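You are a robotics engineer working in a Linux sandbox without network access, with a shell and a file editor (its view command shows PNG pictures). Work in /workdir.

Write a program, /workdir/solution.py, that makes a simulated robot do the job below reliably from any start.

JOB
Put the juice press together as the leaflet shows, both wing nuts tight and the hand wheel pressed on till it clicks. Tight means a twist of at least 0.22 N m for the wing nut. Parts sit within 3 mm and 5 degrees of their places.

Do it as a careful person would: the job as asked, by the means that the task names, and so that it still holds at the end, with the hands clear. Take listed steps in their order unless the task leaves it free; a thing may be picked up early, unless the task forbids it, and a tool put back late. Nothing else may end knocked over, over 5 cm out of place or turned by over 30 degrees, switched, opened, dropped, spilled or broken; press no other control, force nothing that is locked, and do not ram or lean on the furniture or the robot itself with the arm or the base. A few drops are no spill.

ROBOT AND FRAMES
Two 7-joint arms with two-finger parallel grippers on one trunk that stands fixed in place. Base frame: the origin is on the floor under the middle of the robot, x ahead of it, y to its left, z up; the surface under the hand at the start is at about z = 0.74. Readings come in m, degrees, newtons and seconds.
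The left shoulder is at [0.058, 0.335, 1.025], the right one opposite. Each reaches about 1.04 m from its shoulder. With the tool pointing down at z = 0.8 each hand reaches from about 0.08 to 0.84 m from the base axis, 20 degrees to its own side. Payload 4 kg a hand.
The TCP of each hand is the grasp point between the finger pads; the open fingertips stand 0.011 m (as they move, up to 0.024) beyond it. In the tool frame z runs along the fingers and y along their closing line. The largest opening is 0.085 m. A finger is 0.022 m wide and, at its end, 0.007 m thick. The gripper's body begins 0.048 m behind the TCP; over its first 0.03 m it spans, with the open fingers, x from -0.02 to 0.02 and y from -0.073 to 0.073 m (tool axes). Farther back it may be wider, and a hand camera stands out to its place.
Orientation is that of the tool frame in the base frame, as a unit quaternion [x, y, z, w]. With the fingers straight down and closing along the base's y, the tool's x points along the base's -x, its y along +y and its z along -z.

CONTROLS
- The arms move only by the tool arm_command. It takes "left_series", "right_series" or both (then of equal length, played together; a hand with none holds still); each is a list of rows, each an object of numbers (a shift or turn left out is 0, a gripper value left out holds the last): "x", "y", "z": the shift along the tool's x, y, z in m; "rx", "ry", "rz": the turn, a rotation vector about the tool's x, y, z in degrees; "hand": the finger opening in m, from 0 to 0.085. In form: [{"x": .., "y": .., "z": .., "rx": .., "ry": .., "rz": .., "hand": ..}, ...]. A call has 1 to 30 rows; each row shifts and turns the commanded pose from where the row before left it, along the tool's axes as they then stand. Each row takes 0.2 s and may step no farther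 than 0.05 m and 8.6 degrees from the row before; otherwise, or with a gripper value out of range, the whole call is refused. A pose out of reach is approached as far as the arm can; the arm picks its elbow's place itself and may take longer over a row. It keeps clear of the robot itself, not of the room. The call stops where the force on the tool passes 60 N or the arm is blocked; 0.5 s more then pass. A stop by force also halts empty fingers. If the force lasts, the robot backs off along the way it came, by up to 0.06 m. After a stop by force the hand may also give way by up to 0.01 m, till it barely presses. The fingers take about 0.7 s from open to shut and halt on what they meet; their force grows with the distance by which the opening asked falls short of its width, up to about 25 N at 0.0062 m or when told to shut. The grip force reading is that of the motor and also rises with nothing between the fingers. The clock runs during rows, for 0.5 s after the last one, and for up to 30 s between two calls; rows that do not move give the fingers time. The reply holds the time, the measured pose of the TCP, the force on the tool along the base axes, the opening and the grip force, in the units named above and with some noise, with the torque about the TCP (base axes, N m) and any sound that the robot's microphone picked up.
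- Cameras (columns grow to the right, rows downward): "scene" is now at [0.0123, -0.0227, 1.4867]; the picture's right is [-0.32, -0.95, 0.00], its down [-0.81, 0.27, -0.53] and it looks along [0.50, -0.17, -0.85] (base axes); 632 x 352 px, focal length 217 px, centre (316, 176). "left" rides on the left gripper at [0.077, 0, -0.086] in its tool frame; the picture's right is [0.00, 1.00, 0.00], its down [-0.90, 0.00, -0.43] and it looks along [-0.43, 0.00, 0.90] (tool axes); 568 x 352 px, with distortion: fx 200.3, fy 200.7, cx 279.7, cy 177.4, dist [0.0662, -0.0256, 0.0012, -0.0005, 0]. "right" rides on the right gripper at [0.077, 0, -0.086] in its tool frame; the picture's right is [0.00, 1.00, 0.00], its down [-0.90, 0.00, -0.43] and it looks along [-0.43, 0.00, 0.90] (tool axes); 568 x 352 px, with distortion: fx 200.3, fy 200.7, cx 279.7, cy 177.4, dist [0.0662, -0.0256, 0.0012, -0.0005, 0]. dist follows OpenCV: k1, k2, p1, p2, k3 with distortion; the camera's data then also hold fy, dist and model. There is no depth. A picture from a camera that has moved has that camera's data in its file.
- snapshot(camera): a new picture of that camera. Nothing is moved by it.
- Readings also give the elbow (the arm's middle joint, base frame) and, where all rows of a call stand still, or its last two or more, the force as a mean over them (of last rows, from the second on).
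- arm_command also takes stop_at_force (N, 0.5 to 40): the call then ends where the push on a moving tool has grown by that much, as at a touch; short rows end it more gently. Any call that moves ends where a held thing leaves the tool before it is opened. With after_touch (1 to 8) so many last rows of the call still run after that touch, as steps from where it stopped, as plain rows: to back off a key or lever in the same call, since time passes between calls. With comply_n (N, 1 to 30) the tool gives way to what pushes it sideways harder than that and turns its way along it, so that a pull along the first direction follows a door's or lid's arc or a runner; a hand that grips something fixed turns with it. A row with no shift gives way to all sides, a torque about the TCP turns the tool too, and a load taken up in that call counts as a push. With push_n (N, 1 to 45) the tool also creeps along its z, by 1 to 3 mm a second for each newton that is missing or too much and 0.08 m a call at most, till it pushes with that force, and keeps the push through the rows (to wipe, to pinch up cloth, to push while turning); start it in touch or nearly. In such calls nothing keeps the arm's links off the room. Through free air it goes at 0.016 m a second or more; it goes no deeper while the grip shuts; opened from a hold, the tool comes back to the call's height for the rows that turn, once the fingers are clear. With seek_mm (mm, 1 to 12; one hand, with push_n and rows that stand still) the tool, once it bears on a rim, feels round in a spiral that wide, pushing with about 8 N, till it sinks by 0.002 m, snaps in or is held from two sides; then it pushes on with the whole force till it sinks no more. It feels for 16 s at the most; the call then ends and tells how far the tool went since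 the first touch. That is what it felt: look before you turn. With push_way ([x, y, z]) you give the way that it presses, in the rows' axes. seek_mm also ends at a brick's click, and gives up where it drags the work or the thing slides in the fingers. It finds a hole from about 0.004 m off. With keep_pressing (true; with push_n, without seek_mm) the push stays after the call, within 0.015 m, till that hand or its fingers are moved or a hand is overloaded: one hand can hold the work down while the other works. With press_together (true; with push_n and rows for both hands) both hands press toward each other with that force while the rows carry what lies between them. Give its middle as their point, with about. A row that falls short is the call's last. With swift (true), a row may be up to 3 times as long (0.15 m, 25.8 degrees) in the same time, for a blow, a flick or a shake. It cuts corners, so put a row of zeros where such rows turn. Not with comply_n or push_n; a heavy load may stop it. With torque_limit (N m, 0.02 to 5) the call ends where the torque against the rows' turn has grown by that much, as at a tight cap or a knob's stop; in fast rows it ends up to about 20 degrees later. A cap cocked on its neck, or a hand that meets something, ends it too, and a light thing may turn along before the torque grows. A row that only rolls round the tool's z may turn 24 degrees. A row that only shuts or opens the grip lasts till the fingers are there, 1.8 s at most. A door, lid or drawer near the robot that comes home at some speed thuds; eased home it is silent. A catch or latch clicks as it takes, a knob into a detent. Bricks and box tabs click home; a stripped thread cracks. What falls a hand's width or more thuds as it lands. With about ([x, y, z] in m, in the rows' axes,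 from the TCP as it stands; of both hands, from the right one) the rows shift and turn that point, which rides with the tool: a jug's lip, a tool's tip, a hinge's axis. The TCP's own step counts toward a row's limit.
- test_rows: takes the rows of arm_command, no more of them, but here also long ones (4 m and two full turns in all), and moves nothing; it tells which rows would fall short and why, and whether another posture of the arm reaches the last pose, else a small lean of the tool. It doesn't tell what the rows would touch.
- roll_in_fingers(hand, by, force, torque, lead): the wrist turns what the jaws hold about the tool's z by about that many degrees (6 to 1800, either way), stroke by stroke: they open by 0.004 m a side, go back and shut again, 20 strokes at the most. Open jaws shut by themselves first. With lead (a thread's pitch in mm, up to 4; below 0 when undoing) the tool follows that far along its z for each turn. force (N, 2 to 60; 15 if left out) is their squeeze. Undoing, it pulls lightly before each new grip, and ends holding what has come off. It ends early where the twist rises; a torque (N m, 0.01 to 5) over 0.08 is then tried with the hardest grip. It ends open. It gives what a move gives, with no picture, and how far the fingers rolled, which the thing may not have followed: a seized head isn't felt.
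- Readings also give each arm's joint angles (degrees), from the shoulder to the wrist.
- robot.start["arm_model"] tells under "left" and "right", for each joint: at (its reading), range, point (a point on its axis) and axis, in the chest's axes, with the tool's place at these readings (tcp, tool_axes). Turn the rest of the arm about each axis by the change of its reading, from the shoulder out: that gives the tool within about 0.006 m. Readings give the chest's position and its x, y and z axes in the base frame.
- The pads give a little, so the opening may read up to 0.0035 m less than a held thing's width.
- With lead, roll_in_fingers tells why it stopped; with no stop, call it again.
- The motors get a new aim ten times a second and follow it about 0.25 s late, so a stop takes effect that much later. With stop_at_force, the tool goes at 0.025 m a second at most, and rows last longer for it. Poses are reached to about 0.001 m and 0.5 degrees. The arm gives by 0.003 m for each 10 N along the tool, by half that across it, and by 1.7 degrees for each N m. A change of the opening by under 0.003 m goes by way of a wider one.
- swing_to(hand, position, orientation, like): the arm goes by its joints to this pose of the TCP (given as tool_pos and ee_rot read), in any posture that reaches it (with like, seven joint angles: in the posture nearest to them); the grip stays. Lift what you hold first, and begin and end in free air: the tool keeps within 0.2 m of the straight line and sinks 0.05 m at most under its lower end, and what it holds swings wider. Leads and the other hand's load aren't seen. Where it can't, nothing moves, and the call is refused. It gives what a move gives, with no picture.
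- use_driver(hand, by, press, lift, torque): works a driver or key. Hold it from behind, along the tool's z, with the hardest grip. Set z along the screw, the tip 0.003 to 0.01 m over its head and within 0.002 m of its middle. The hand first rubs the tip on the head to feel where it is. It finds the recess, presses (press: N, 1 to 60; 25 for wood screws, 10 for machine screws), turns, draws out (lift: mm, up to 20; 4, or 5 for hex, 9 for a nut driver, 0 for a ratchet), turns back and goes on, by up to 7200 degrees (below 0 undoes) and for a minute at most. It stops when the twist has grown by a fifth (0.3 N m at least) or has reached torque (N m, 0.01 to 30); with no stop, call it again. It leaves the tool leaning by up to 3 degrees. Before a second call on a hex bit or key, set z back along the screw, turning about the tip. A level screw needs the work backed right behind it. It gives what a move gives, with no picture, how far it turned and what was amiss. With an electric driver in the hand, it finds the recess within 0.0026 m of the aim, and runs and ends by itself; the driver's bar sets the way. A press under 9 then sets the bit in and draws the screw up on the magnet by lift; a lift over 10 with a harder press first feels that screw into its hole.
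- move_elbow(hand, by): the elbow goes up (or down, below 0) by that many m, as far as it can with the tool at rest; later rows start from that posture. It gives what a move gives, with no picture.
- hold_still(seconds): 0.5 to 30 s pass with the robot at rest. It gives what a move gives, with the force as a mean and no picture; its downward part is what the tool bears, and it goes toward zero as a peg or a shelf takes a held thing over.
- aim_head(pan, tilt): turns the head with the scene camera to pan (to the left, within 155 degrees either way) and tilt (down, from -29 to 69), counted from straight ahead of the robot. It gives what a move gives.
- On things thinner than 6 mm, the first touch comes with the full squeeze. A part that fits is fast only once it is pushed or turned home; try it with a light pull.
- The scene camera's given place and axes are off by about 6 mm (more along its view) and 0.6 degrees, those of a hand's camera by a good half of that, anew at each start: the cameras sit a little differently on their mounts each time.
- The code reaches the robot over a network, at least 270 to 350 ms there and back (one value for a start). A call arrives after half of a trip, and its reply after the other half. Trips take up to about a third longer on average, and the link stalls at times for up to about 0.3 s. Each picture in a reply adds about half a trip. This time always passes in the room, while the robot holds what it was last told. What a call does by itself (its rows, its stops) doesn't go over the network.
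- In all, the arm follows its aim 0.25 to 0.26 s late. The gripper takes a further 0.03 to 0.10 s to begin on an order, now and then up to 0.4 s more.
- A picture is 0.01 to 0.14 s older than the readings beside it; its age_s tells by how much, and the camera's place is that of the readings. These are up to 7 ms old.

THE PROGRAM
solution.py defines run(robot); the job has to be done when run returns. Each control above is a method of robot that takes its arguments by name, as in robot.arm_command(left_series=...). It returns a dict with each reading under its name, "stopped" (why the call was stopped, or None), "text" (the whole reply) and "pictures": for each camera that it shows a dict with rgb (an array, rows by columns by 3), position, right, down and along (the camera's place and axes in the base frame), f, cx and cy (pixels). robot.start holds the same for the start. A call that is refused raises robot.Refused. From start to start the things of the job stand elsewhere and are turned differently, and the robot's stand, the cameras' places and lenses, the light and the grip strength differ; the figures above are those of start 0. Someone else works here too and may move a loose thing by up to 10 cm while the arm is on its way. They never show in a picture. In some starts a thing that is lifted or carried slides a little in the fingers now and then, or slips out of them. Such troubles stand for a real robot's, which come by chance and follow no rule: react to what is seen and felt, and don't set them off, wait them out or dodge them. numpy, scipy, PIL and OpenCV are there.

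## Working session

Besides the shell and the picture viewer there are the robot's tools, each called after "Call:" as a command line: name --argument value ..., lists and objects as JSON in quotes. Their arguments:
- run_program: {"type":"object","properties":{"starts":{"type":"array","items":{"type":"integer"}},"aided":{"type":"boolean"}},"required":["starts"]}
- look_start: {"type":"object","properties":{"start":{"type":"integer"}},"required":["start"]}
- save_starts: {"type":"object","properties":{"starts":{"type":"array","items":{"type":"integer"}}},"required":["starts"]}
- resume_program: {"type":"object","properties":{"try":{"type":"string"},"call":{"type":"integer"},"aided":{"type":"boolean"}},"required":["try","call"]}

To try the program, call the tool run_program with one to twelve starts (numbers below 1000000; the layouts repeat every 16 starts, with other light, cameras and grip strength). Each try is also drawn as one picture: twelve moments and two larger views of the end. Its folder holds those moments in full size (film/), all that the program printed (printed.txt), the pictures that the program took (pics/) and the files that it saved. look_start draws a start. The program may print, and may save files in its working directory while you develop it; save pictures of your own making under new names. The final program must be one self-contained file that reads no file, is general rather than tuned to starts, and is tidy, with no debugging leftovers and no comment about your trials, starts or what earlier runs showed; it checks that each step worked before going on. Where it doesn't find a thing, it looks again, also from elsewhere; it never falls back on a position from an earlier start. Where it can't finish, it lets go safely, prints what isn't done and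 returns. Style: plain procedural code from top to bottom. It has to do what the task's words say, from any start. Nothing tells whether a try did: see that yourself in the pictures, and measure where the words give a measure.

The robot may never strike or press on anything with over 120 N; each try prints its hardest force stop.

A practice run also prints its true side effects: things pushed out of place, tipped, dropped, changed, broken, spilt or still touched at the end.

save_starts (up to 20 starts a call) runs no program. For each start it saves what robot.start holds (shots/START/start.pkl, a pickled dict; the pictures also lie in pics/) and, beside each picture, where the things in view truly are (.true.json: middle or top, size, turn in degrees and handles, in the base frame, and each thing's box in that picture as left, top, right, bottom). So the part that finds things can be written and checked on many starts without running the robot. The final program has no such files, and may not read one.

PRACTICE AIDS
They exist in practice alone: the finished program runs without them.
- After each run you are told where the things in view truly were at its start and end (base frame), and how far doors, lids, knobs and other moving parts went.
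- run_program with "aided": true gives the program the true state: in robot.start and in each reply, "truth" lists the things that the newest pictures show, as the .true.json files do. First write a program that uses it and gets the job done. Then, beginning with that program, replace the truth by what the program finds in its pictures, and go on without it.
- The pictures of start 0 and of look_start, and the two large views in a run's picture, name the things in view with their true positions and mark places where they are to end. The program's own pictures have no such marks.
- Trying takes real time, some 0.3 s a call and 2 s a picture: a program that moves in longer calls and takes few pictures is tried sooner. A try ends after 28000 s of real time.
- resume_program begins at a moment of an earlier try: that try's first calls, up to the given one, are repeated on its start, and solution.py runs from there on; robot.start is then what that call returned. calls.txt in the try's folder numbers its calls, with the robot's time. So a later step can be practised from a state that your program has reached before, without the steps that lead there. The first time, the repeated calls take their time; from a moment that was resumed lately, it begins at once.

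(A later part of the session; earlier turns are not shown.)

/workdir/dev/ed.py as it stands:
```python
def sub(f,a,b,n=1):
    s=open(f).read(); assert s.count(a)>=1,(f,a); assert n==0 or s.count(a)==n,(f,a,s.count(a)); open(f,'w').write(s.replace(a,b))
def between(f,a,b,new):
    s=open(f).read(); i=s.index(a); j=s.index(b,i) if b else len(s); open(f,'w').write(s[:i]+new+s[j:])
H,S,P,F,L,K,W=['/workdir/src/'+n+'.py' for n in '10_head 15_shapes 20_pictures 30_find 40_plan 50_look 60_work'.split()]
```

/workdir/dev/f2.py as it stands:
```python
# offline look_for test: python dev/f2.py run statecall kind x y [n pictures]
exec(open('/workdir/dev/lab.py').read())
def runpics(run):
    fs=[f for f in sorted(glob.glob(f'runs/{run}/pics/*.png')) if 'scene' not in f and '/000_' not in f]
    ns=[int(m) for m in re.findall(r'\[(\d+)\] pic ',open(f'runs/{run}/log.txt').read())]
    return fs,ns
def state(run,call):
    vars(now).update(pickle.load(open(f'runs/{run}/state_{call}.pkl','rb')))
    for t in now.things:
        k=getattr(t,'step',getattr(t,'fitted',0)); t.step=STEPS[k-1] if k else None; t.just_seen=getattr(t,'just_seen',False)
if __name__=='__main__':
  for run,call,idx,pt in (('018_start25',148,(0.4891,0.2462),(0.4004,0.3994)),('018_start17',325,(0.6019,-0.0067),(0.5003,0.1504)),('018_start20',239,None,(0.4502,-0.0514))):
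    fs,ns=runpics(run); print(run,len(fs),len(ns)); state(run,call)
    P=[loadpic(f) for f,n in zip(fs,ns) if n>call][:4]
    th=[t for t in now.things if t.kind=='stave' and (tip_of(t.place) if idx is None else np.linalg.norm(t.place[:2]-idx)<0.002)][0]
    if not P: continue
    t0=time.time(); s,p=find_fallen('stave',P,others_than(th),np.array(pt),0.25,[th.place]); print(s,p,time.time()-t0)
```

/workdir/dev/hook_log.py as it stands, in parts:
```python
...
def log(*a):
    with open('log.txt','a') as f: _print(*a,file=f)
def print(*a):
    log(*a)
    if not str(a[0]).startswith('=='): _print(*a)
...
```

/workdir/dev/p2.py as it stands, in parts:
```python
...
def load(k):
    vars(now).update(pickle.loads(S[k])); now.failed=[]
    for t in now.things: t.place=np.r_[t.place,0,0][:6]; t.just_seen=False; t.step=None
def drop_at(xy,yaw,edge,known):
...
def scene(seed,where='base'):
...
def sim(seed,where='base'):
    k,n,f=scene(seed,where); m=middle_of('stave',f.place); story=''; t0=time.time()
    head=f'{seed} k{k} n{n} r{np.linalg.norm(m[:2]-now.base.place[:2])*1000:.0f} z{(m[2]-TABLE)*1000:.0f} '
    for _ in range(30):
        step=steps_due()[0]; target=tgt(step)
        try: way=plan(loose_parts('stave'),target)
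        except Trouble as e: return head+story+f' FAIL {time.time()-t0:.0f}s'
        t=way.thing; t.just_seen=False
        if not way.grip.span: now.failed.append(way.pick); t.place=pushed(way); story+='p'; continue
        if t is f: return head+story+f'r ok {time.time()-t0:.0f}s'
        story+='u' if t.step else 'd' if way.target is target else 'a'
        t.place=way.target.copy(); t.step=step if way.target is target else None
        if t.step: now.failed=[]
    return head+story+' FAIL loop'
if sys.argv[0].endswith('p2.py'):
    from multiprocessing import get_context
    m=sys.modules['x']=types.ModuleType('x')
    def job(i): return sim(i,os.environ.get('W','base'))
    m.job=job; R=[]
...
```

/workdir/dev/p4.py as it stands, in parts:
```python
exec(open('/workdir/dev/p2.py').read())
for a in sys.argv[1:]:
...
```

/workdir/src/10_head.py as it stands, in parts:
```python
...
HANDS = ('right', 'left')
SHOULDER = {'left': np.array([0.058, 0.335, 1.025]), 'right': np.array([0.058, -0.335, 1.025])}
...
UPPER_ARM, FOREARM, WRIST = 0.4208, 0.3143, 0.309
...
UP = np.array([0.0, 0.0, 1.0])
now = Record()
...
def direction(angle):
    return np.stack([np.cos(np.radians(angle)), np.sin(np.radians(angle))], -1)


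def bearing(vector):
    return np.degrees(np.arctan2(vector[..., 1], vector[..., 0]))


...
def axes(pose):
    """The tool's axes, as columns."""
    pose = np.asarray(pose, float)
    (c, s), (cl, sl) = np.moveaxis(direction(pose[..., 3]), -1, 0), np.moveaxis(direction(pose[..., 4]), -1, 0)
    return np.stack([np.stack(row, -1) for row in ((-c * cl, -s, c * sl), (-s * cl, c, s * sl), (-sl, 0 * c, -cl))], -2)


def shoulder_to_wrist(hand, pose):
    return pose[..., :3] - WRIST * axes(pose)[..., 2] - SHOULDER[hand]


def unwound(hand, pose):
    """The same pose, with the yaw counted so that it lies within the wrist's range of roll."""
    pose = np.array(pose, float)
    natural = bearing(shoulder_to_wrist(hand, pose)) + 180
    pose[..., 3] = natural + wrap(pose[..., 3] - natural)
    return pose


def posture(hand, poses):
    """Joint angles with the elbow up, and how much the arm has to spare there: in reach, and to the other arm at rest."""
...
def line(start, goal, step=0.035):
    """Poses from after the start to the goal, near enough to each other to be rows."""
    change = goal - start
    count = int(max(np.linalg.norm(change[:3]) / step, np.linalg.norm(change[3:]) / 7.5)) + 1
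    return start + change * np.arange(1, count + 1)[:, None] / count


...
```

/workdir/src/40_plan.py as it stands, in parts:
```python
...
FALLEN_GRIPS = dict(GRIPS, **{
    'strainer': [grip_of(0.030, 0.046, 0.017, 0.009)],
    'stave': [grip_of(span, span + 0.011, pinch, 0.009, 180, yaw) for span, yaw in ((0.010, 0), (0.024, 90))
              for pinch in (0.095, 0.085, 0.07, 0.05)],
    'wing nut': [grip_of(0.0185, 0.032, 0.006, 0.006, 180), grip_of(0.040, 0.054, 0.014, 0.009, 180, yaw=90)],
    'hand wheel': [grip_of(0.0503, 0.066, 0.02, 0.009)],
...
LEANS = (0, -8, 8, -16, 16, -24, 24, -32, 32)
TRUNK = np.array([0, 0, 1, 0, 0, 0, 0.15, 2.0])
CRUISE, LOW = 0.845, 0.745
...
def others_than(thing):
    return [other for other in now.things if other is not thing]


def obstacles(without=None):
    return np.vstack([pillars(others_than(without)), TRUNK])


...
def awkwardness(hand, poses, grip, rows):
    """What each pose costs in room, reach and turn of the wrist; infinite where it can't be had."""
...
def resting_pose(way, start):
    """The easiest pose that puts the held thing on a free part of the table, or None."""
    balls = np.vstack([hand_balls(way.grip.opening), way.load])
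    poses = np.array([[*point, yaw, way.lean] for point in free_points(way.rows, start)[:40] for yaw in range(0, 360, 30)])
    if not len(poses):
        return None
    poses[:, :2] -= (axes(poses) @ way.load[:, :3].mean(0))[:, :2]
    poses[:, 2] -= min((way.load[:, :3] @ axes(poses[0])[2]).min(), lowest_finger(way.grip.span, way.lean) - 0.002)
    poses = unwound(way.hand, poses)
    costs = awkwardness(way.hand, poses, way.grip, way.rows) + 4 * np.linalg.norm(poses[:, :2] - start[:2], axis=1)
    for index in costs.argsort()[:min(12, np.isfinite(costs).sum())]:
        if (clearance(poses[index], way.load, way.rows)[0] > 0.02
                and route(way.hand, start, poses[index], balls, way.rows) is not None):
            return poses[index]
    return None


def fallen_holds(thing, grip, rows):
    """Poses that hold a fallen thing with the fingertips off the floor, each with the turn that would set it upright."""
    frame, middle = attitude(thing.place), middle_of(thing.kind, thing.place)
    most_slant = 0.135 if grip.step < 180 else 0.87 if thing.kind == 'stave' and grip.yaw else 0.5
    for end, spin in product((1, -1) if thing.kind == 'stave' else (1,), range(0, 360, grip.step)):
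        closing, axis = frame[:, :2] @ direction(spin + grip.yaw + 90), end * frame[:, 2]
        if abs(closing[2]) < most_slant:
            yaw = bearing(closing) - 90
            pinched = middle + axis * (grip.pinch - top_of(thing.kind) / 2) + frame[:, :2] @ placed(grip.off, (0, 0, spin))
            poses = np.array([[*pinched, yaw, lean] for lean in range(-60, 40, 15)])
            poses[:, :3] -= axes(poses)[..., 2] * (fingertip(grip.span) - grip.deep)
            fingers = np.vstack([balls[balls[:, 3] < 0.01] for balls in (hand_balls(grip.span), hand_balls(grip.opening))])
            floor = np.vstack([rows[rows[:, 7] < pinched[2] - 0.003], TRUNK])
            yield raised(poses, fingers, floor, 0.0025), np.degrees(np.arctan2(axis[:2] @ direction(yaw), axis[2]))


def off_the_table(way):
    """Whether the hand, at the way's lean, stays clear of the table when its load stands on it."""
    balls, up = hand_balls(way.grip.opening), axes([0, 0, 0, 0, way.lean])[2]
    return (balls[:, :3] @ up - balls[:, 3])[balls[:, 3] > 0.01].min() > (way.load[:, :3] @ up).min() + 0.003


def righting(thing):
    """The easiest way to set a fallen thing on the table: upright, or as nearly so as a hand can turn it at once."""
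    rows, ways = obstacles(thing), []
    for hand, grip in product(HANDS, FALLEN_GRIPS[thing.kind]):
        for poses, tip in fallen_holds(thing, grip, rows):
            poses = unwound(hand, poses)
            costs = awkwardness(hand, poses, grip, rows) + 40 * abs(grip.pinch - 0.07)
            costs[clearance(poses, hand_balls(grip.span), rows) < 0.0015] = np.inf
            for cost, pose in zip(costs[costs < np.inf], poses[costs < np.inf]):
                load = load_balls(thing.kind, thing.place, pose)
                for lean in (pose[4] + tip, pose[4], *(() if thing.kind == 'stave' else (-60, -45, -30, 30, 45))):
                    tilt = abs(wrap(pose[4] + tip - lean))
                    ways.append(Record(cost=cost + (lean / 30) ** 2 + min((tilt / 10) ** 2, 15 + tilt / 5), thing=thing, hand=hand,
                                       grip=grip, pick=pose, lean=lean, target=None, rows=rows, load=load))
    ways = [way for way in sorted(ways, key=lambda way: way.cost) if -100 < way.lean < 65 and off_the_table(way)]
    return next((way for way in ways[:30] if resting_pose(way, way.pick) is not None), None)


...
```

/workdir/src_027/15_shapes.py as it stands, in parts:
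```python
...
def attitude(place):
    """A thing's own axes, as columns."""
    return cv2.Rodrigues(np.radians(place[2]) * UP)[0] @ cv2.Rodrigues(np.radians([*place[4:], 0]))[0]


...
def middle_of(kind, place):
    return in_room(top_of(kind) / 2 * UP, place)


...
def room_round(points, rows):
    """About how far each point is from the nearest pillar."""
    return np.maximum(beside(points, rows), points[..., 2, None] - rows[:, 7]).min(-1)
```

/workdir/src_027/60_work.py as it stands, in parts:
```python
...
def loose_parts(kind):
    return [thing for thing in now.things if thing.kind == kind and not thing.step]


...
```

```bash
cd /workdir && python - <<'EOF'
import glob,re,collections
G=collections.defaultdict(list)
for f in sorted(glob.glob('runs/01[6-9]*/log.txt')+glob.glob('runs/02*/log.txt')):
    L=open(f).read().split('\n')
    for i,l in enumerate(L):
        if '# plan' in l: kind=l.split('# plan ')[1].split(' left')[0].split(' right')[0]
        if '# feel_in gap' in l:
            msg=L[i-1].split('}')[-1].strip()[:110]; G[kind,msg].append((float(l.split('gap ')[1].split()[0]),f[5:-8].replace('_start',':')+L[i-1].split(']')[0].strip()))
for k,v in G.items(): print(k,len(v),sorted(v) if len(v)<25 else (min(v),max(v)))
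EOF
```

```text
('stave', '') 75 ((-2.7, '021:28[119'), (27.7, '027:5[344'))
('stave', 'row 3: it sank and bears again, or is held from two sides') 108 ((-3.5, '018:17[153'), (35.1, '018:20[169'))
('press head', 'row 3: it sank and bears again, or is held from two sides') 3 [(-0.3, '016:5[15'), (0.1, '019:5[133'), (0.3, '021:30[271')]
('drain plate', 'row 3: it sank and bears again, or is held from two sides') 6 [(-0.6, '018:20[120'), (18.5, '018:20[116'), (19.4, '018:20[88'), (23.6, '018:20[61'), (34.7, '018:20[64'), (34.9, '018:20[91')]
('hand wheel', '') 14 [(-79.4, '019:2[488'), (-78.7, '019:2[369'), (-77.6, '019:2[458'), (-77.5, '019:2[399'), (-77.3, '019:2[336'), (-77.1, '019:2[365'), (-77.1, '019:2[520'), (-77.0, '019:2[430'), (-76.9, '019:2[340'), (-76.9, '019:2[484'), (-76.5, '019:2[454'), (-76.4, '019:2[424'), (-76.3, '019:2[515'), (-76.2, '019:2[395')]
('strainer', 'row 3: it sank and bears again, or is held from two sides') 1 [(0.2, '020:23[77')]
('drain plate', '') 2 [(2.5, '026:41[13'), (2.7, '027:20[30')]
('stave', "row 3: it sank and bears again, or is held from two sides ['hardest press of base, trunk or arm so far: 61 N',") 1 [(0.2, '027:22[220')]
('stave', "row 3: it sank and bears again, or is held from two sides ['hardest press of base, trunk or arm so far: 58 N',") 1 [(-0.1, '027:23[371')]
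('stave', "['hardest press of base, trunk or arm so far: 67 N', 'stops so far: 1']") 1 [(-2.3, '027:24[275')]
```

```bash
cd /workdir && for f in runs/0[12]*/log.txt; do l=$(grep -n -m1 'hardest press' $f | cut -d: -f1); [ -n "$l" ] && { echo "## $f"; sed -n "$((l-2)),$((l))p" $f | cut -c1-290; grep -o 'so far: [0-9]* N' $f | uniq | tr '\n' ' '; echo; }; done | tail -60; python - <<'EOF'
import glob,re,collections
out=[]
for f in sorted(glob.glob('runs/02*/log.txt')):
    L=open(f).read().split('\n')
    for i,l in enumerate(L):
        if '# feel_in gap' in l and 'sank' not in L[i-1]:
            t=[float(re.search(r' t([\d.]+)',x)[1]) for x in L[i-4:i] if re.search(r'\] t([\d.]+)',x)]
            out.append((float(l.split('gap ')[1].split()[0]),round(t[-1]-t[-2]),float(re.search(r'F\[.*?,.*?,(.*?)\]',L[i-1])[1])))
print(sorted(out))
EOF
```

```text
## runs/027_start22/log.txt
  [151] t388.2 go>travel r 299.1 -550.0 1120.9 y150.1 l0.2 s0.1 F[-0.3,-0.3,0.1] T[-0.01,0.0,0.01] w24.0 q[-30,1,13,91,0,88,13]   ['stops so far: 1']
  [152] t389.8 go>swing r 299.5 -549.9 1120.0 y150.0 l0.1 s0.0 F[0.1,-0.9,-0.9] T[0.0,0.0,0.03] w24.0 q[-30,1,13,92,0,87,13]   ['stops so far: 1']
  [153] t395.8 go>travel r 702.6 -464.7 853.4 y94.4 l-71.2 s-1.2 F[0.3,-0.9,0.9] T[-0.02,-0.01,0.0] w24.0 q[41,93,83,61,-17,64,-90]  row 26: the arm was blocked (forearm on something outside) ['the right forearm leant on something, up to 60 N', 'hardest press of base, trunk or arm so far: 
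so far: 41 N so far: 61 N so far: 68 N 
## runs/027_start23/log.txt
  [337] t936.5 lower>centre r 452.2 337.2 832.6 y299.7 l-84.9 s0.2 F[0.1,0.5,0.3] T[-0.03,-0.03,0.02] w24.6 q[21,104,-86,37,4,60,103] {'stop_at_force': 5}  ['the right forearm leant on something, up to 20 N']
  [338] t937.6 lower>centre r 458.0 334.5 832.2 y299.5 l-84.9 s0.3 F[0.2,-0.1,0.0] T[0.0,0.03,0.01] w24.6 q[21,104,-86,36,4,61,103] {'stop_at_force': 5}  ['the right forearm leant on something, up to 28 N']
  [339] t939.4 g>lower r 473.3 330.8 825.6 y298.4 l-84.9 s1.1 F[0.0,0.2,-0.8] T[0.01,0.0,-0.02] w24.6 q[21,105,-87,33,4,62,105] {'stop_at_force': 3} row 1: the arm was blocked (forearm on something outside) ['the right forearm leant on something, up to 62 N', 'hardest press of base, trunk 
so far: 58 N 
## runs/027_start24/log.txt
  [241] t660.0 go>swing r 300.2 -550.2 1120.1 y149.9 l0.1 s-0.2 F[-0.2,-0.2,0.0] T[0.02,0.04,0.0] w23.7 q[-52,2,-9,91,0,87,12]   
  [242] t667.1 go>travel r 567.4 -14.6 948.9 y234.2 l-53.2 s-0.0 F[-0.1,-0.2,-0.8] T[-0.01,0.02,0.02] w23.7 q[-12,37,-43,116,40,-11,-2]   
  [243] t670.0 go>travel r 604.8 125.7 822.3 y269.3 l-75.9 s0.2 F[-1.6,-0.3,-4.3] T[0.28,-0.02,-0.17] w23.7 q[-14,114,-102,76,58,37,60]   ['the right forearm leant on something, up to 40 N', 'hardest press of base, trunk or arm so far: 33 N']
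so far: 33 N so far: 60 N so far: 67 N 
[(-2.7, 18, 5.9), (-2.3, 18, 8.2), (-2.1, 18, 7.7), (-2.0, 18, 7.8), (-2.0, 18, 8.3), (-1.9, 18, 9.5), (-1.8, 18, 9.0), (-1.7, 18, 7.4), (-1.7, 18, 8.6), (-1.7, 18, 8.8), (-1.6, 18, 8.8), (-1.6, 18, 9.2), (-1.5, 18, 9.7), (-1.4, 18, 8.1), (-1.3, 18, 8.4), (-1.2, 18, 8.1), (-1.2, 18, 8.6), (-1.2, 19, 8.4), (-0.8, 18, 8.5), (-0.7, 18, 7.7), (-0.7, 18, 7.8), (-0.7, 18, 8.1), (-0.7, 18, 9.2), (-0.6, 18, 6.5), (-0.6, 18, 8.1), (-0.5, 18, 8.2), (-0.4, 18, 7.7), (-0.4, 18, 8.0), (0.8, 18, 7.8), (1.9, 18, 10.4), (2.5, 17, 7.0), (2.7, 17, 7.0), (3.7, 17, 3.2), (5.1, 17, 7.4), (25.2, 17, 8.1), (25.2, 17, 8.3), (25.2, 17, 9.8), (25.2, 17, 10.0), (25.3, 17, 7.5), (25.3, 17, 8.4), (25.3, 17, 8.7), (25.4, 17, 8.3), (25.4, 17, 8.9), (25.4, 17, 9.1), (25.5, 17, 7.2), (25.5, 17, 7.9), (25.5, 18, 7.4), (25.6, 17, 6.2), (25.6, 17, 9.4), (25.6, 18, 7.3), (26.5, 17, 8.7), (26.8, 17, 7.7), (27.4, 17, 7.4), (27.4, 17, 7.7), (27.5, 17, 8.7), (27.7, 17, 8.3)]
```

```bash
cd /workdir && grep -a 'leant on\|blocked' runs/0[12]*/log.txt | sed 's/runs.//; s/.log.txt: */ /; s/ T\[[^]]*\]//; s/hardest press of base, trunk or arm so far/H/' | cut -c1-235; echo; grep -a 'g>lower' runs/02*/log.txt | awk '{for(i=1;i<=NF;i++) if($i ~ /^l-?[0-9]/){v=substr($i,2)+0; if(v<-35||v>35) print}}' | sed 's/runs.//; s/.log.txt: */ /; s/ T\[[^]]*\]//; s/ F\[[^]]*\]//; s/ {.*//' | cut -c1-150 | head -70
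```

```text
011_start2 raise Trouble(f'the way to the {thing.kind} is blocked')
011_start2 <run_path>.Trouble: the way to the strainer is blocked
026_start31 [119] t334.9 go>travel r 650.1 -65.5 835.6 y269.9 l-89.9 s0.0 F[-0.3,-0.5,-0.3] w9.8 q[-31,114,-96,64,21,57,96]   ['the right forearm leant on something, up to 4 N']
026_start31 [120] t336.0 lower>centre r 650.0 -65.3 829.8 y269.9 l-89.8 s-0.1 F[-0.9,0.2,0.8] w9.8 q[-31,114,-96,64,21,58,97] {'stop_at_force': 5}  ['the right forearm leant on something, up to 4 N']
026_start31 [121] t338.0 g>lower r 650.2 -65.5 811.3 y269.9 l-89.8 s-0.1 F[1.1,0.8,1.4] w9.8 q[-31,116,-96,62,21,59,99] {'stop_at_force': 3} row 1: TOUCH ['the right forearm leant on something, up to 4 N']
027_start22 [150] t382.3 go>travel r 699.3 -461.9 844.4 y96.9 l-71.4 s-0.2 F[0.2,-0.6,-0.2] w24.0 q[42,92,80,64,-14,60,-91]  row 30: the arm was blocked ['the right forearm leant on something, up to 20 N', 'stops so far: 1']
027_start22 [153] t395.8 go>travel r 702.6 -464.7 853.4 y94.4 l-71.2 s-1.2 F[0.3,-0.9,0.9] w24.0 q[41,93,83,61,-17,64,-90]  row 26: the arm was blocked (forearm on something outside) ['the right forearm leant on something, up to 60 N',
027_start22 [154] t398.2 move_part>put_aside r 710.5 -454.8 842.2 y94.9 l-70.3 s-3.3 F[-1.0,-0.9,-0.5] w24.0 q[41,93,83,59,-17,64,-93] {'stop_at_force': 3} row 1: the arm was blocked (forearm on something outside) ['the right forearm l
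027_start22 [155] t399.5 let_go>set_finge r 710.4 -455.3 842.5 y95.1 l-70.4 s-3.4 F[0.0,-0.2,-0.2] w35.1 q[41,93,83,60,-17,64,-93]   ['the right forearm leant on something, up to 10 N', 'heard: thud', 'H: 61 N', 'stops so far: 3']
027_start22 [156] t400.7 put_aside>let_go r 710.1 -456.0 896.5 y94.9 l-70.2 s-3.3 F[0.8,-0.6,-0.9] w35.1 q[41,88,84,61,-15,64,-89]   ['the right forearm leant on something, up to 7 N', 'H: 61 N', 'stops so far: 3']
027_start22 [335] t925.0 go>travel r 701.0 -456.7 865.6 y95.2 l-82.1 s-0.2 F[0.4,0.0,-0.4] w24.1 q[42,96,82,58,-5,67,-98]  row 16: the arm was blocked ['the right forearm leant on something, up to 18 N', 'H: 61 N', 'stops so far: 4']
027_start22 [336] t926.3 go>travel r 699.5 -456.9 865.4 y96.1 l-80.4 s-0.1 F[0.3,0.8,0.4] w24.1 q[43,95,81,61,-6,64,-97]  row 2: the arm was blocked ['the right forearm leant on something, up to 24 N', 'H: 61 N', 'stops so far: 5']
027_start22 [337] t928.5 carry_ove>go r 699.7 -459.2 1149.2 y96.1 l-80.2 s0.1 F[1.7,0.3,-1.1] w24.1 q[41,71,88,56,3,71,-76]   ['the right forearm leant on something, up to 6 N', 'H: 61 N', 'stops so far: 5']
027_start22 [339] t942.4 go>travel r 677.1 -487.2 877.0 y101.8 l-72.3 s-1.4 F[-2.1,0.6,-6.4] w24.1 q[48,95,90,80,-28,47,-76]  row 26: the arm was blocked (forearm on something outside) ['the right forearm leant on something, up to 50 N
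027_start22 [340] t944.3 move_part>put_aside r 681.9 -485.3 876.3 y101.8 l-72.2 s-3.8 F[-0.1,0.8,-0.8] w24.1 q[48,95,90,80,-29,46,-78] {'stop_at_force': 3} row 1: the arm was blocked (forearm on something outside) ['the right forearm l
027_start22 [341] t945.6 let_go>set_finge r 682.0 -485.5 876.4 y101.9 l-72.2 s-4.0 F[-0.1,0.5,0.2] w34.7 q[48,95,90,80,-29,46,-78]   ['the right forearm leant on something, up to 6 N', 'heard: thud', 'H: 68 N', 'stops so far: 7']
027_start22 [342] t946.8 put_aside>let_go r 681.3 -486.9 928.7 y102.0 l-72.1 s-3.9 F[0.1,-0.2,-0.7] w34.7 q[48,90,92,81,-26,47,-74]   ['the right forearm leant on something, up to 6 N', 'H: 68 N', 'stops so far: 7']
027_start23 [335] t934.4 lower>centre r 462.2 332.5 833.9 y299.5 l-84.9 s0.3 F[0.2,-0.5,-0.9] w24.6 q[21,104,-87,34,4,62,103] {'stop_at_force': 5}  ['the right forearm leant on something, up to 21 N']
027_start23 [336] t935.5 lower>centre r 459.9 335.3 833.0 y299.3 l-84.8 s0.2 F[1.0,-0.2,-1.3] w24.6 q[21,104,-87,36,4,61,103] {'stop_at_force': 5}  ['the right forearm leant on something, up to 23 N']
027_start23 [337] t936.5 lower>centre r 452.2 337.2 832.6 y299.7 l-84.9 s0.2 F[0.1,0.5,0.3] w24.6 q[21,104,-86,37,4,60,103] {'stop_at_force': 5}  ['the right forearm leant on something, up to 20 N']
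027_start23 [338] t937.6 lower>centre r 458.0 334.5 832.2 y299.5 l-84.9 s0.3 F[0.2,-0.1,0.0] w24.6 q[21,104,-86,36,4,61,103] {'stop_at_force': 5}  ['the right forearm leant on something, up to 28 N']
027_start23 [339] t939.4 g>lower r 473.3 330.8 825.6 y298.4 l-84.9 s1.1 F[0.0,0.2,-0.8] w24.6 q[21,105,-87,33,4,62,105] {'stop_at_force': 3} row 1: the arm was blocked (forearm on something outside) ['the right forearm leant on somethi
027_start23 [340] t940.6 let_go>set_finge r 470.6 331.8 825.7 y298.5 l-85.0 s1.2 F[0.4,-1.1,-0.1] w35.4 q[21,105,-87,34,4,62,104]   ['the right forearm leant on something, up to 7 N', 'H: 58 N', 'stops so far: 1']
027_start24 [243] t670.0 go>travel r 604.8 125.7 822.3 y269.3 l-75.9 s0.2 F[-1.6,-0.3,-4.3] w23.7 q[-14,114,-102,76,58,37,60]   ['the right forearm leant on something, up to 40 N', 'H: 33 N']
027_start24 [244] t671.1 lower>centre r 607.0 126.5 823.4 y269.1 l-76.0 s0.6 F[-0.2,0.0,-0.9] w23.7 q[-14,114,-102,76,59,36,60] {'stop_at_force': 5}  ['the right forearm leant on something, up to 62 N', 'H: 60 N']
027_start24 [245] t672.3 lower>centre r 609.2 126.0 822.5 y268.7 l-76.0 s0.6 F[-0.4,-0.1,0.5] w23.7 q[-14,114,-102,76,58,36,60] {'stop_at_force': 5} row 1: the arm was blocked (forearm on something outside) ['the right forearm leant on
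027_start24 [246] t673.5 let_go>set_finge r 609.6 126.1 822.1 y268.4 l-76.0 s0.4 F[0.2,0.1,0.0] w35.1 q[-14,113,-102,76,59,35,60]   ['the right forearm leant on something, up to 32 N', 'H: 67 N', 'stops so far: 1']
027_start24 [247] t674.7 put_aside>let_go r 606.3 125.7 898.5 y268.6 l-75.9 s0.6 F[-0.5,-0.2,-0.3] w35.1 q[-15,105,-102,80,58,35,51]   ['the right forearm leant on something, up to 39 N', 'H: 67 N', 'stops so far: 1']

025_start31 [363] t997.0 g>lower l 649.5 -177.8 817.5 y269.9 l60.0 s-0.0 w24.2 q[7,76,-40,59,-34,38,-77]
026_start19 [82] t196.3 g>lower r 432.7 61.0 818.3 y150.0 l-60.2 s0.0 w24.1 q[92,64,29,86,38,58,-131]
026_start19 [159] t403.6 g>lower r 436.4 7.8 838.5 y150.1 l-52.2 s-0.1 w23.8 q[93,55,37,99,32,45,-123]
026_start19 [189] t487.3 g>lower r 439.2 21.2 817.8 y300.1 l60.0 s0.2 w24.1 q[58,71,-22,61,60,104,30]
026_start19 [261] t684.0 g>lower l 435.4 -8.5 795.7 y30.2 l60.2 s0.1 w10.0 q[63,62,-16,95,74,79,22]
026_start19 [329] t863.9 g>lower r 429.4 62.0 818.8 y150.1 l-60.2 s0.1 w23.8 q[92,63,29,86,38,58,-131]
026_start19 [443] t1197.8 g>lower l 693.6 209.7 799.7 y120.1 l-55.2 s0.1 w23.9 q[-44,80,-65,90,28,19,61]
026_start19 [467] t1260.4 g>lower l 649.4 271.2 817.1 y270.1 l60.1 s-0.0 w24.0 q[-35,75,-38,63,-22,70,-62]
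026_start24 [106] t277.8 g>lower r 600.3 -22.5 818.3 y270.1 l-59.8 s-0.3 w23.9 q[-30,96,-87,84,48,43,58]
026_start24 [339] t909.2 g>lower l 649.8 123.8 813.3 y90.2 l-75.2 s-0.1 w23.8 q[-37,102,-84,67,20,57,93]
026_start26 [64] t173.5 g>lower l 435.4 -109.6 817.9 y30.0 l60.6 s0.1 w23.8 q[63,68,-27,72,78,94,35]
026_start26 [167] t445.6 g>lower r 480.5 61.1 819.1 y330.1 l60.2 s0.1 w24.1 q[56,65,-27,81,81,89,32]
026_start26 [243] t669.5 g>lower r 481.1 60.5 811.1 y150.1 l-90.0 s-0.3 w23.9 q[80,82,11,70,69,90,-150]
026_start28 [331] t919.2 g>lower r 332.7 162.3 842.5 y314.3 l48.3 s-0.0 w24.3 q[-90,-70,-145,49,10,89,63]
026_start28 [360] t1001.6 g>lower r 331.8 161.0 818.9 y165.5 l-51.4 s-0.1 w23.9 q[93,57,12,84,48,61,-132]
026_start30 [101] t268.5 g>lower l 356.6 -87.6 803.0 y60.0 l-49.7 s-0.3 w25.2 q[-9,76,-67,101,28,31,71]
026_start30 [178] t491.6 g>lower l 611.2 -31.3 798.3 y240.0 l59.7 s-0.0 w23.9 q[1,86,-42,35,-14,84,-70]
026_start30 [258] t706.5 g>lower l 330.9 -109.8 820.4 y46.2 l50.7 s-0.0 w23.8 q[62,72,-46,64,71,109,24]
026_start30 [295] t818.6 g>lower r 369.0 38.6 818.8 y329.9 l-59.9 s-0.1 w24.3 q[-5,89,-76,72,23,78,98]
026_start30 [372] t1037.0 g>lower r 649.9 136.6 795.6 y269.6 l-68.3 s0.1 w24.1 q[-8,97,-78,63,20,34,82]
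026_start30 [443] t1229.5 g>lower l 353.2 7.9 802.4 y59.9 l-37.4 s0.0 w23.9 q[-14,62,-60,111,25,31,72]
026_start31 [121] t338.0 g>lower r 650.2 -65.5 811.3 y269.9 l-89.8 s-0.1 w9.8 q[-31,116,-96,62,21,59,99]
026_start31 [175] t485.1 g>lower r 650.6 -72.1 815.8 y270.3 l-75.1 s0.0 w24.1 q[-31,111,-102,68,43,58,78]
026_start31 [255] t706.7 g>lower r 639.4 -330.9 818.6 y119.8 l-59.9 s0.1 w24.1 q[59,72,56,96,16,30,-106]
026_start31 [326] t892.0 g>lower r 650.7 -65.6 796.7 y269.9 l-74.8 s0.0 w10.0 q[-31,107,-90,67,30,53,87]
026_start31 [402] t1098.3 g>lower l 598.5 -333.8 814.2 y89.8 l-74.9 s0.1 w10.1 q[14,97,-73,50,-7,25,98]
026_start33 [72] t180.0 g>lower l 500.2 335.7 817.3 y89.6 l60.0 s0.1 w10.1 q[22,60,-14,92,58,85,20]
026_start33 [189] t497.1 g>lower l 388.9 30.9 817.1 y239.9 l-60.0 s-0.1 w24.0 q[89,67,37,81,15,75,-130]
026_start33 [261] t699.0 g>lower r 689.6 -68.9 820.8 y240.1 l-54.0 s0.0 w24.5 q[-26,72,-58,93,39,6,34]
026_start33 [334] t896.8 g>lower r 387.1 56.5 834.9 y150.1 l-60.3 s0.2 w24.1 q[93,59,23,89,42,64,-136]
026_start5 [79] t192.8 g>lower r 700.4 -339.8 820.3 y269.8 l49.0 s-0.2 w24.1 q[23,71,11,46,36,84,62]
026_start5 [149] t374.7 g>lower r 532.8 61.1 810.5 y149.8 l-89.9 s0.2 w24.2 q[99,104,75,67,4,61,-112]
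026_start5 [228] t589.1 g>lower r 532.3 60.7 811.7 y150.0 l-90.2 s-0.0 w24.1 q[98,101,70,67,11,61,-116]
027_start19 [109] t257.0 g>lower r 730.2 -560.4 794.8 y209.9 l-75.1 s0.1 w23.9 q[-74,101,-77,75,10,25,94]
027_start19 [252] t664.9 g>lower r 458.5 85.4 794.4 y300.2 l-74.0 s0.3 w10.2 q[-14,107,-88,73,30,60,89]
027_start19 [325] t867.6 g>lower r 440.4 6.8 799.8 y150.1 l-50.4 s-0.1 w10.0 q[94,60,42,99,24,39,-118]
027_start19 [431] t1158.1 g>lower r 456.6 88.7 831.7 y119.9 l62.2 s-0.1 w24.5 q[1,68,-35,80,-35,57,-55]
027_start20 [185] t511.5 g>lower l 699.7 64.8 794.1 y90.2 l-74.9 s0.3 w9.9 q[-17,87,-40,53,-38,64,122]
027_start20 [275] t764.6 g>lower r 450.4 128.4 816.9 y90.2 l60.0 s0.2 w23.9 q[-11,77,-62,107,-16,-1,-80]
027_start20 [340] t958.6 g>lower l 460.3 19.3 818.1 y60.3 l-60.1 s-0.2 w24.0 q[-19,74,-53,85,-7,55,113]
027_start22 [193] t512.9 g>lower r 699.6 -477.1 819.5 y269.9 l60.0 s-0.0 w24.0 q[22,73,29,56,33,70,64]
027_start22 [264] t727.6 g>lower l 459.8 4.8 821.9 y209.8 l40.3 s-0.1 w9.8 q[30,60,20,67,-44,90,-31]
027_start22 [378] t1051.0 g>lower r 699.7 -576.3 818.3 y270.1 l60.1 s0.1 w24.1 q[26,84,67,61,-8,55,90]
027_start23 [119] t333.6 g>lower r 731.5 -510.6 834.1 y210.1 l-60.1 s0.1 w23.8 q[-68,84,-72,85,38,19,51]
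027_start23 [194] t547.1 g>lower l 599.3 -79.0 813.5 y90.2 l-75.1 s-0.3 w24.2 q[-10,79,-41,80,-59,42,142]
027_start23 [339] t939.4 g>lower r 473.3 330.8 825.6 y298.4 l-84.9 s1.1 w24.6 q[21,105,-87,33,4,62,105]
027_start24 [373] t1041.3 g>lower l 350.8 -77.1 818.0 y269.8 l60.3 s0.1 w24.0 q[-17,80,-65,128,-10,-19,-82]
027_start26 [84] t210.2 g>lower l 451.1 -77.8 820.1 y269.8 l54.2 s0.1 w24.2 q[-14,69,-57,110,-27,3,-72]
027_start26 [146] t396.6 g>lower r 592.7 -512.2 832.0 y239.7 l-70.5 s0.1 w23.9 q[-77,109,-103,73,45,71,76]
027_start26 [176] t478.2 g>lower r 581.0 -610.8 818.3 y209.9 l-60.3 s-0.1 w24.2 q[-92,94,-83,92,47,35,56]
027_start26 [346] t995.3 g>lower l 439.8 80.2 818.2 y59.8 l59.8 s-0.0 w24.0 q[65,60,4,86,45,79,30]
027_start26 [418] t1199.1 g>lower l 439.5 80.0 818.9 y60.0 l60.0 s-0.3 w23.9 q[62,60,-2,86,49,82,27]
027_start28 [276] t774.4 g>lower r 600.7 32.4 814.1 y269.7 l-79.1 s0.1 w25.4 q[-12,79,-34,80,115,-53,-33]
027_start30 [136] t382.9 g>lower l 610.7 -31.1 817.1 y240.0 l60.1 s-0.0 w23.9 q[4,81,-28,36,-29,86,-66]
027_start30 [208] t587.5 g>lower r 369.9 38.8 818.7 y330.1 l-59.9 s0.2 w24.2 q[-5,100,-96,72,42,86,85]
027_start30 [400] t1133.8 g>lower l 599.8 -28.1 797.0 y89.9 l-59.8 s0.2 w24.2 q[-23,94,-80,82,41,35,62]
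027_start31 [78] t220.0 g>lower r 651.2 -71.3 818.7 y90.0 l60.0 s-0.1 w24.3 q[-9,66,-17,73,-54,60,-52]
027_start31 [137] t384.6 g>lower l 509.0 -149.0 799.9 y47.5 l-44.7 s-0.1 w20.6 q[27,71,-3,47,-41,79,118]
027_start31 [142] t395.1 g>lower l 393.6 37.5 834.8 y59.9 l51.1 s0.1 w10.0 q[88,59,38,86,13,69,55]
027_start31 [275] t803.0 g>lower l 350.5 76.8 817.2 y90.0 l60.0 s0.1 w23.9 q[48,69,-27,71,41,108,6]
027_start31 [353] t1018.6 g>lower r 641.4 -110.1 834.3 y239.9 l-52.4 s0.3 w24.4 q[-33,67,-58,103,39,4,33]
027_start31 [440] t1259.6 g>lower l 349.2 76.6 818.4 y90.1 l60.4 s0.2 w24.0 q[49,68,-24,71,39,107,7]
027_start33 [117] t328.2 g>lower r 699.5 -72.9 798.6 y89.9 l60.2 s-0.3 w24.0 q[2,72,8,59,-73,76,-51]
027_start33 [228] t649.9 g>lower l 409.8 67.3 818.0 y239.9 l60.0 s-0.2 w24.0 q[-10,59,-21,98,-40,62,-35]
027_start41 [60] t164.3 g>lower l 400.4 21.5 819.2 y270.2 l59.9 s0.1 w23.8 q[-34,77,-62,125,-21,1,-64]
027_start41 [171] t463.0 g>lower l 393.7 35.1 821.3 y60.1 l51.9 s-0.2 w24.3 q[46,64,-40,84,63,100,14]
027_start41 [351] t975.2 g>lower l 650.1 123.1 794.7 y90.0 l-75.0 s0.1 w23.9 q[-35,113,-102,66,43,64,81]
027_start41 [424] t1175.7 g>lower r 649.6 -24.2 833.7 y270.3 l-60.1 s0.2 w9.9 q[-25,89,-79,72,28,45,74]
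027_start5 [175] t475.1 g>lower r 700.6 -338.6 798.1 y269.9 l50.4 s0.1 w24.0 q[30,76,34,45,15,79,69]
027_start5 [253] t685.3 g>lower r 700.1 -333.5 797.1 y270.1 l59.9 s-0.2 w10.3 q[28,80,18,38,36,89,60]
```

```bash
cd /workdir && export OMP_NUM_THREADS=1 && cat > dev/q1.py <<'EOF'
__name__='x'
exec(open('/workdir/dev/lab.py').read())
R=[]
for f in sorted(glob.glob('runs/02[0-7]*/log.txt')):
    for l in open(f):
        m=re.match(r' *\[(\d+)\] t[\d.]+ \S+ ([lr]) (\S+) (\S+) (\S+) y(\S+) l(\S+) .* q\[(.*?)\]',l)
        if m:
            hand='left' if m[2]=='l' else 'right'; pose=np.array([float(m[i]) for i in range(3,8)])*[.001,.001,.001,1,1]; q=np.array(m[8].split(','),float)
            side=1 if hand=='right' else -1
            el=UPPER_ARM*np.r_[np.sin(np.radians(q[1]))*direction(side*q[0]),np.cos(np.radians(q[1]))]; w=shoulder_to_wrist(hand,pose)
            n=w/np.linalg.norm(w); up=UP-n*n[2]; up/=np.linalg.norm(up); sd=np.cross(n,up)
            J=posture(hand,unwound(hand,pose))[0][0]
            R.append([side,*pose,w[2]+1.025,el[2]+1.025,np.linalg.norm(w-el),side*np.degrees(np.arctan2(el@sd,el@up)),*J,np.linalg.norm(w)])
R=np.array(R); np.save('data/elbow.npy',R); print(len(R),np.percentile(R[:,8],[0,1,50,99,100]))
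for a,b in ((-100,-66),(-66,-52),(-52,-38),(-38,-20),(-20,20),(20,38),(38,52),(52,70)):
    s=R[(R[:,5]>a)&(R[:,5]<=b)&(R[:,3]<0.9)]
    print(a,b,len(s),'wrist',np.percentile(s[:,6],[0,50]).round(3),'elbow',np.percentile(s[:,7],[0,2,10,50]).round(3),'swivel',np.percentile(s[:,9],[0,5,50,95,100]).round())
s=R[R[:,3]<0.9]; im=np.full((420,1260,3),255,np.uint8)
for k,(c,lo,hi) in enumerate(((14,-180,180),(15,0,120),(16,-180,180))):
    for r in s: cv2.circle(im,(int(k*420+(r[c]-lo)/(hi-lo)*400),int(210-r[9]*1.6)),1,(255,0,0) if r[5]<-38 else (0,0,255) if r[5]>38 else (150,150,150),-1)
    cv2.line(im,(k*420,210),(k*420+400,210),(0,0,0))
cv2.imwrite('pics/a.png',im)
EOF
python dev/q1.py
```

```text
11936 [0.2981 0.3051 0.3153 0.3276 0.333 ]
-100 -66 103 wrist [0.811 0.896] elbow [0.841 0.854 0.867 0.952] swivel [-91. -83.  84. 114. 116.]
-66 -52 105 wrist [0.952 1.001] elbow [0.945 0.96  0.996 1.176] swivel [-52. -38.  52.  93. 104.]
-52 -38 51 wrist [0.986 1.006] elbow [1.127 1.127 1.162 1.223] swivel [-34. -34.  -5.  65.  66.]
-38 -20 151 wrist [1.034 1.05 ] elbow [1.134 1.148 1.189 1.272] swivel [-44. -36.   7.  50.  52.]
-20 20 5233 wrist [1.065 1.177] elbow [1.12  1.203 1.235 1.307] swivel [-46. -10.  15.  41.  60.]
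20 38 153 wrist [1.034 1.057] elbow [1.127 1.155 1.176 1.235] swivel [-7. -2. 23. 44. 45.]
38 52 41 wrist [0.995 1.046] elbow [1.127 1.127 1.155 1.169] swivel [-33. -31. -15.  49.  49.]
52 70 120 wrist [0.948 0.991] elbow [1.054 1.069 1.098 1.179] swivel [-66. -26.  24.  63.  67.]
```

View /workdir/pics/a.png

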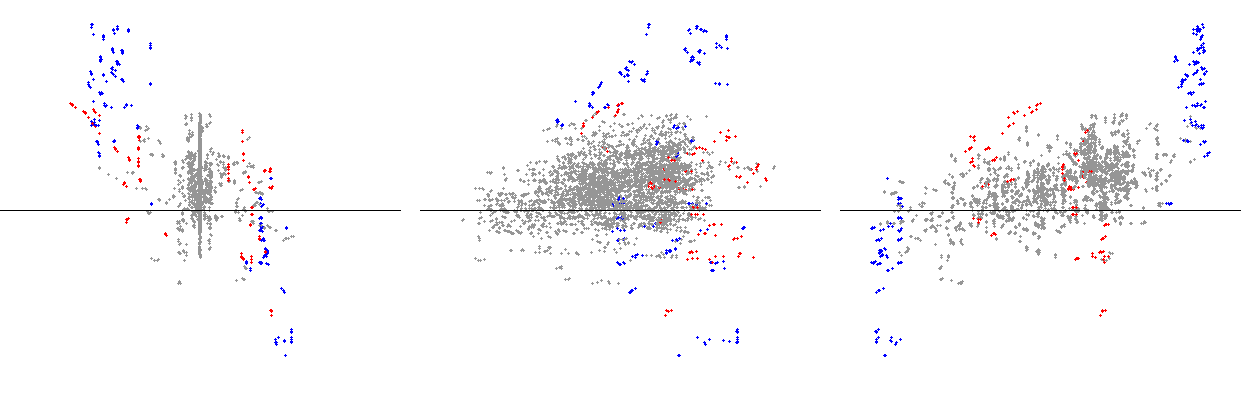

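```bash
cd /workdir && export OMP_NUM_THREADS=1 && python - <<'EOF'
exec(open('/workdir/dev/ed.py').read())
sub(L,"for lean in range(-60, 40, 15)])","for lean in (-45, -37, -28, -15, 0, 15, 30)])")
sub(L,"else (-60, -45, -30, 30, 45))):","else (-45, -30, 30, 45, 60))):")
sub(L,"if -100 < way.lean < 65 and off_the_table(way)]","if STEEPEST[0] < way.lean < STEEPEST[1] and off_the_table(way)]")
sub(L,"TRUNK = np.array","STEEPEST = -52, 65  # leaning further, the arm lets its elbow down among the things\nTRUNK = np.array")
sub(L,'''    for index in costs.argsort()[:min(12''','''    costs[room_round(shoulder_to_wrist(way.hand, poses) + SHOULDER[way.hand], way.rows[:-1]) < 0.1] = np.inf
    for index in costs.argsort()[:min(12''')
s=open('/workdir/dev/p2.py').read()
s=s.replace('''        if t is f: return head+story+f'r ok {time.time()-t0:.0f}s'
''','''        if t is f:
            pose=resting_pose(way,way.pick+[0,0,.02,0,0])
            if pose is None: return head+story+' FAIL no rest'
            R=axes(pose)@axes(way.pick).T; fr=R@attitude(f.place); m=pose[:3]+R@(middle_of('stave',f.place)-way.pick[:3])
            if abs(fr[2,2])>0.995: return head+story+f'r ok {time.time()-t0:.0f}s'
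            story+='l' if abs(fr[2,2])<0.9 else 't'; p=drop_at(m[:2],bearing(fr[:,2]),abs(fr[2,0])>0.7,others_than(f))
            if p is None: return head+story+' FAIL placed badly'
            f.place=p; continue
''')
open('/workdir/dev/p2.py','w').write(s)
EOF
time timeout 570 python dev/p2.py 0:400 > data/p2_base.txt; grep 'FAIL\|fail' data/p2_base.txt | paste - - ; awk '{print $6}' data/p2_base.txt | sort | uniq -c | sort -rn | head -12 | tr '\n' ' '
```

```text
26 k10 n10 r140 z34 llllllllllllllllllllllllllllll FAIL loop	40 k8 n6 r111 z36 llllllllllllllllllllllllllllll FAIL loop
79 k15 n1 r35 z58 llllllllllllllllllllllllllllll FAIL loop	81 k1 n0 r78 z46 llllllllllllllllllllllllllllll FAIL loop
86 k6 n11 r130 z21 llllllllllllllllllllllllllllll FAIL loop	87 k7 n7 r132 z53 llllllllllllllllllllllllllllll FAIL loop
92 k12 n5 r108 z11 dddddd FAIL 9s	103 k7 n6 r146 z32 llllllllllllllllllllllllllllll FAIL loop
108 k12 n0 r135 z5 llllllllllllllllllllllllllllll FAIL loop	109 k13 n6 r143 z26 llllllllllllllllllllllllllllll FAIL loop
111 k15 n5 r106 z44 llllllllllllllllllllllllllllll FAIL loop	127 k15 n6 r161 z12 llllllllllllllllllllllllllllll FAIL loop
133 k5 n6 r155 z5 llllllllllllllllllllllllllllll FAIL loop	139 k11 n5 r152 z5 llllllllllllllllllllllllllllll FAIL loop
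147 k3 n0 r150 z21 llllllllllllllllllllllllllllll FAIL loop	171 k11 n9 r169 z12 llllllllllllllllllllllllllllll FAIL loop
173 k13 n9 r89 z46 uullllllllllllllllllllllllllll FAIL loop	189 k13 n4 r167 z12 llllllllllllllllllllllllllllll FAIL loop
193 k1 n7 r103 z46 llllllllllllllllllllllllllllll FAIL loop	215 k7 n10 r165 z28 llllllllllllllllllllllllllllll FAIL loop
222 k14 n4 r135 z26 llllllllllllllllllllllllllllll FAIL loop	262 k6 n8 r121 z44 llllllllllllllllllllllllllllll FAIL loop
271 k15 n11 r140 z26 llllllllllllllllllllllllllllll FAIL loop	289 k1 n7 r137 z27 llllllllllllllllllllllllllllll FAIL loop
297 k9 n2 r117 z33 llllllllllllllllllllllllllllll FAIL loop	309 k5 n7 r164 z5 llllllllllllllllllllllllllllll FAIL loop
317 k13 n2 r140 z5 llllllllllllllllllllllllllllll FAIL loop	331 k11 n1 r81 z53 llllllllllllllllllllllllllllll FAIL loop
333 k13 n3 r100 z46 llllllllllllllllllllllllllllll FAIL loop	345 k9 n3 r110 z36 llllllllllllllllllllllllllllll FAIL loop
349 k13 n9 r137 z33 llllllllllllllllllllllllllllll FAIL loop	375 k7 n3 r28 z46 llllllllllllllllllllllllllllll FAIL loop
383 k15 n3 r137 z27 llllllllllllllllllllllllllllll FAIL loop	400 fail 33 at once 239
    110 lr      31 llllllllllllllllllllllllllllll       3 ur       3 ulr       2 uuur       2 dr       2 dlr       2 ar       1 uuulr       1 uur       1 uullllllllllllllllllllllllllll       1 llr 
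real	3m6.524s
user	5m50.912s
sys	0m17.566s
```

```bash
cd /workdir && export OMP_NUM_THREADS=1 && cat > dev/p5.py <<'EOF'
exec(open('/workdir/dev/p2.py').read())
# map: for which places/yaws of a flat stave on a free table is there a pick at lean<=-28?
load(0); f=loose_parts('stave')[0]; now.things=[f]
for x in (0.3,0.4,0.5,0.6,0.7):
    row=''
    for y in (-0.6,-0.4,-0.2,0,0.2,0.4):
        for yaw in range(0,180,20):
            f.place=drop_at(np.array([x,y]),yaw,False,[now.base]) 
            if f.place is None or f.place[3]>0.75: row+='-'; continue
            rows=obstacles(f); best=0
            for hand,grip in product(HANDS,FALLEN_GRIPS['stave'][5:7]):
                for poses,tip in fallen_holds(f,grip,rows):
                    poses=unwound(hand,poses); ok=np.isfinite(awkwardness(hand,poses,grip,rows))&(poses[:,4]<-25)
                    best=max(best,ok.sum())
            row+=str(best)
        row+=' '
    print(x,row)
for a in (26,108,133):
    k,n,f=scene(a)
    for _ in range(3):
        way=righting(f); pose=resting_pose(way,way.pick); print(a,way.hand,round(way.cost,1),way.pick,way.lean,pose)
        R=axes(pose)@axes(way.pick).T; fr=R@attitude(f.place); m=pose[:3]+R@(middle_of('stave',f.place)-way.pick[:3]); f.place=drop_at(m[:2],bearing(fr[:,2]),abs(fr[2,0])>0.7,others_than(f))
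EOF
python dev/p5.py
```

```text
0.3 132310000 002333000 333332022 333222233 322023333 000033320 
0.4 133333000 001333210 --------- 333333333 133333333 000233310 
0.5 333333200 ----33--- --------- 333333333 333333333 002333331 
0.6 333333320 023333321 33-333333 333333333 333333323 012333332 
0.7 333333331 133333332 313333333 333333333 333333331 123333333 
26 right 32.4 [  0.4886  -0.3056   0.793  201.2876 -15.    ] -15.0 [  0.5655  -0.45     0.7766 180.     -15.    ]
26 right 33.0 [  0.53    -0.45     0.7666 180.       0.    ] 0.0 [  0.53    -0.45     0.7666 180.       0.    ]
26 right 33.0 [  0.53    -0.45     0.7666 180.       0.    ] 0.0 [  0.53    -0.45     0.7666 180.       0.    ]
108 left 33.7 [  0.5495  -0.091    0.7666 126.2278   0.    ] 0.0 [  0.565   -0.05     0.7666 180.       0.    ]
108 right 33.0 [  0.62    -0.05     0.7666 180.       0.    ] 0.0 [  0.62    -0.05     0.7666 180.       0.    ]
108 right 33.0 [  0.62    -0.05     0.7666 180.       0.    ] 0.0 [  0.62    -0.05     0.7666 180.       0.    ]
133 right 33.7 [  0.6275  -0.4115   0.7666 182.7853   0.    ] 0.0 [  0.7303  -0.4175   0.7666 150.       0.    ]
133 right 33.0 [  0.7173  -0.41     0.7666 150.       0.    ] 0.0 [  0.7173  -0.41     0.7666 150.       0.    ]
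133 right 33.0 [  0.7173  -0.41     0.7666 150.       0.    ] 0.0 [  0.7173  -0.41     0.7666 150.       0.    ]
```

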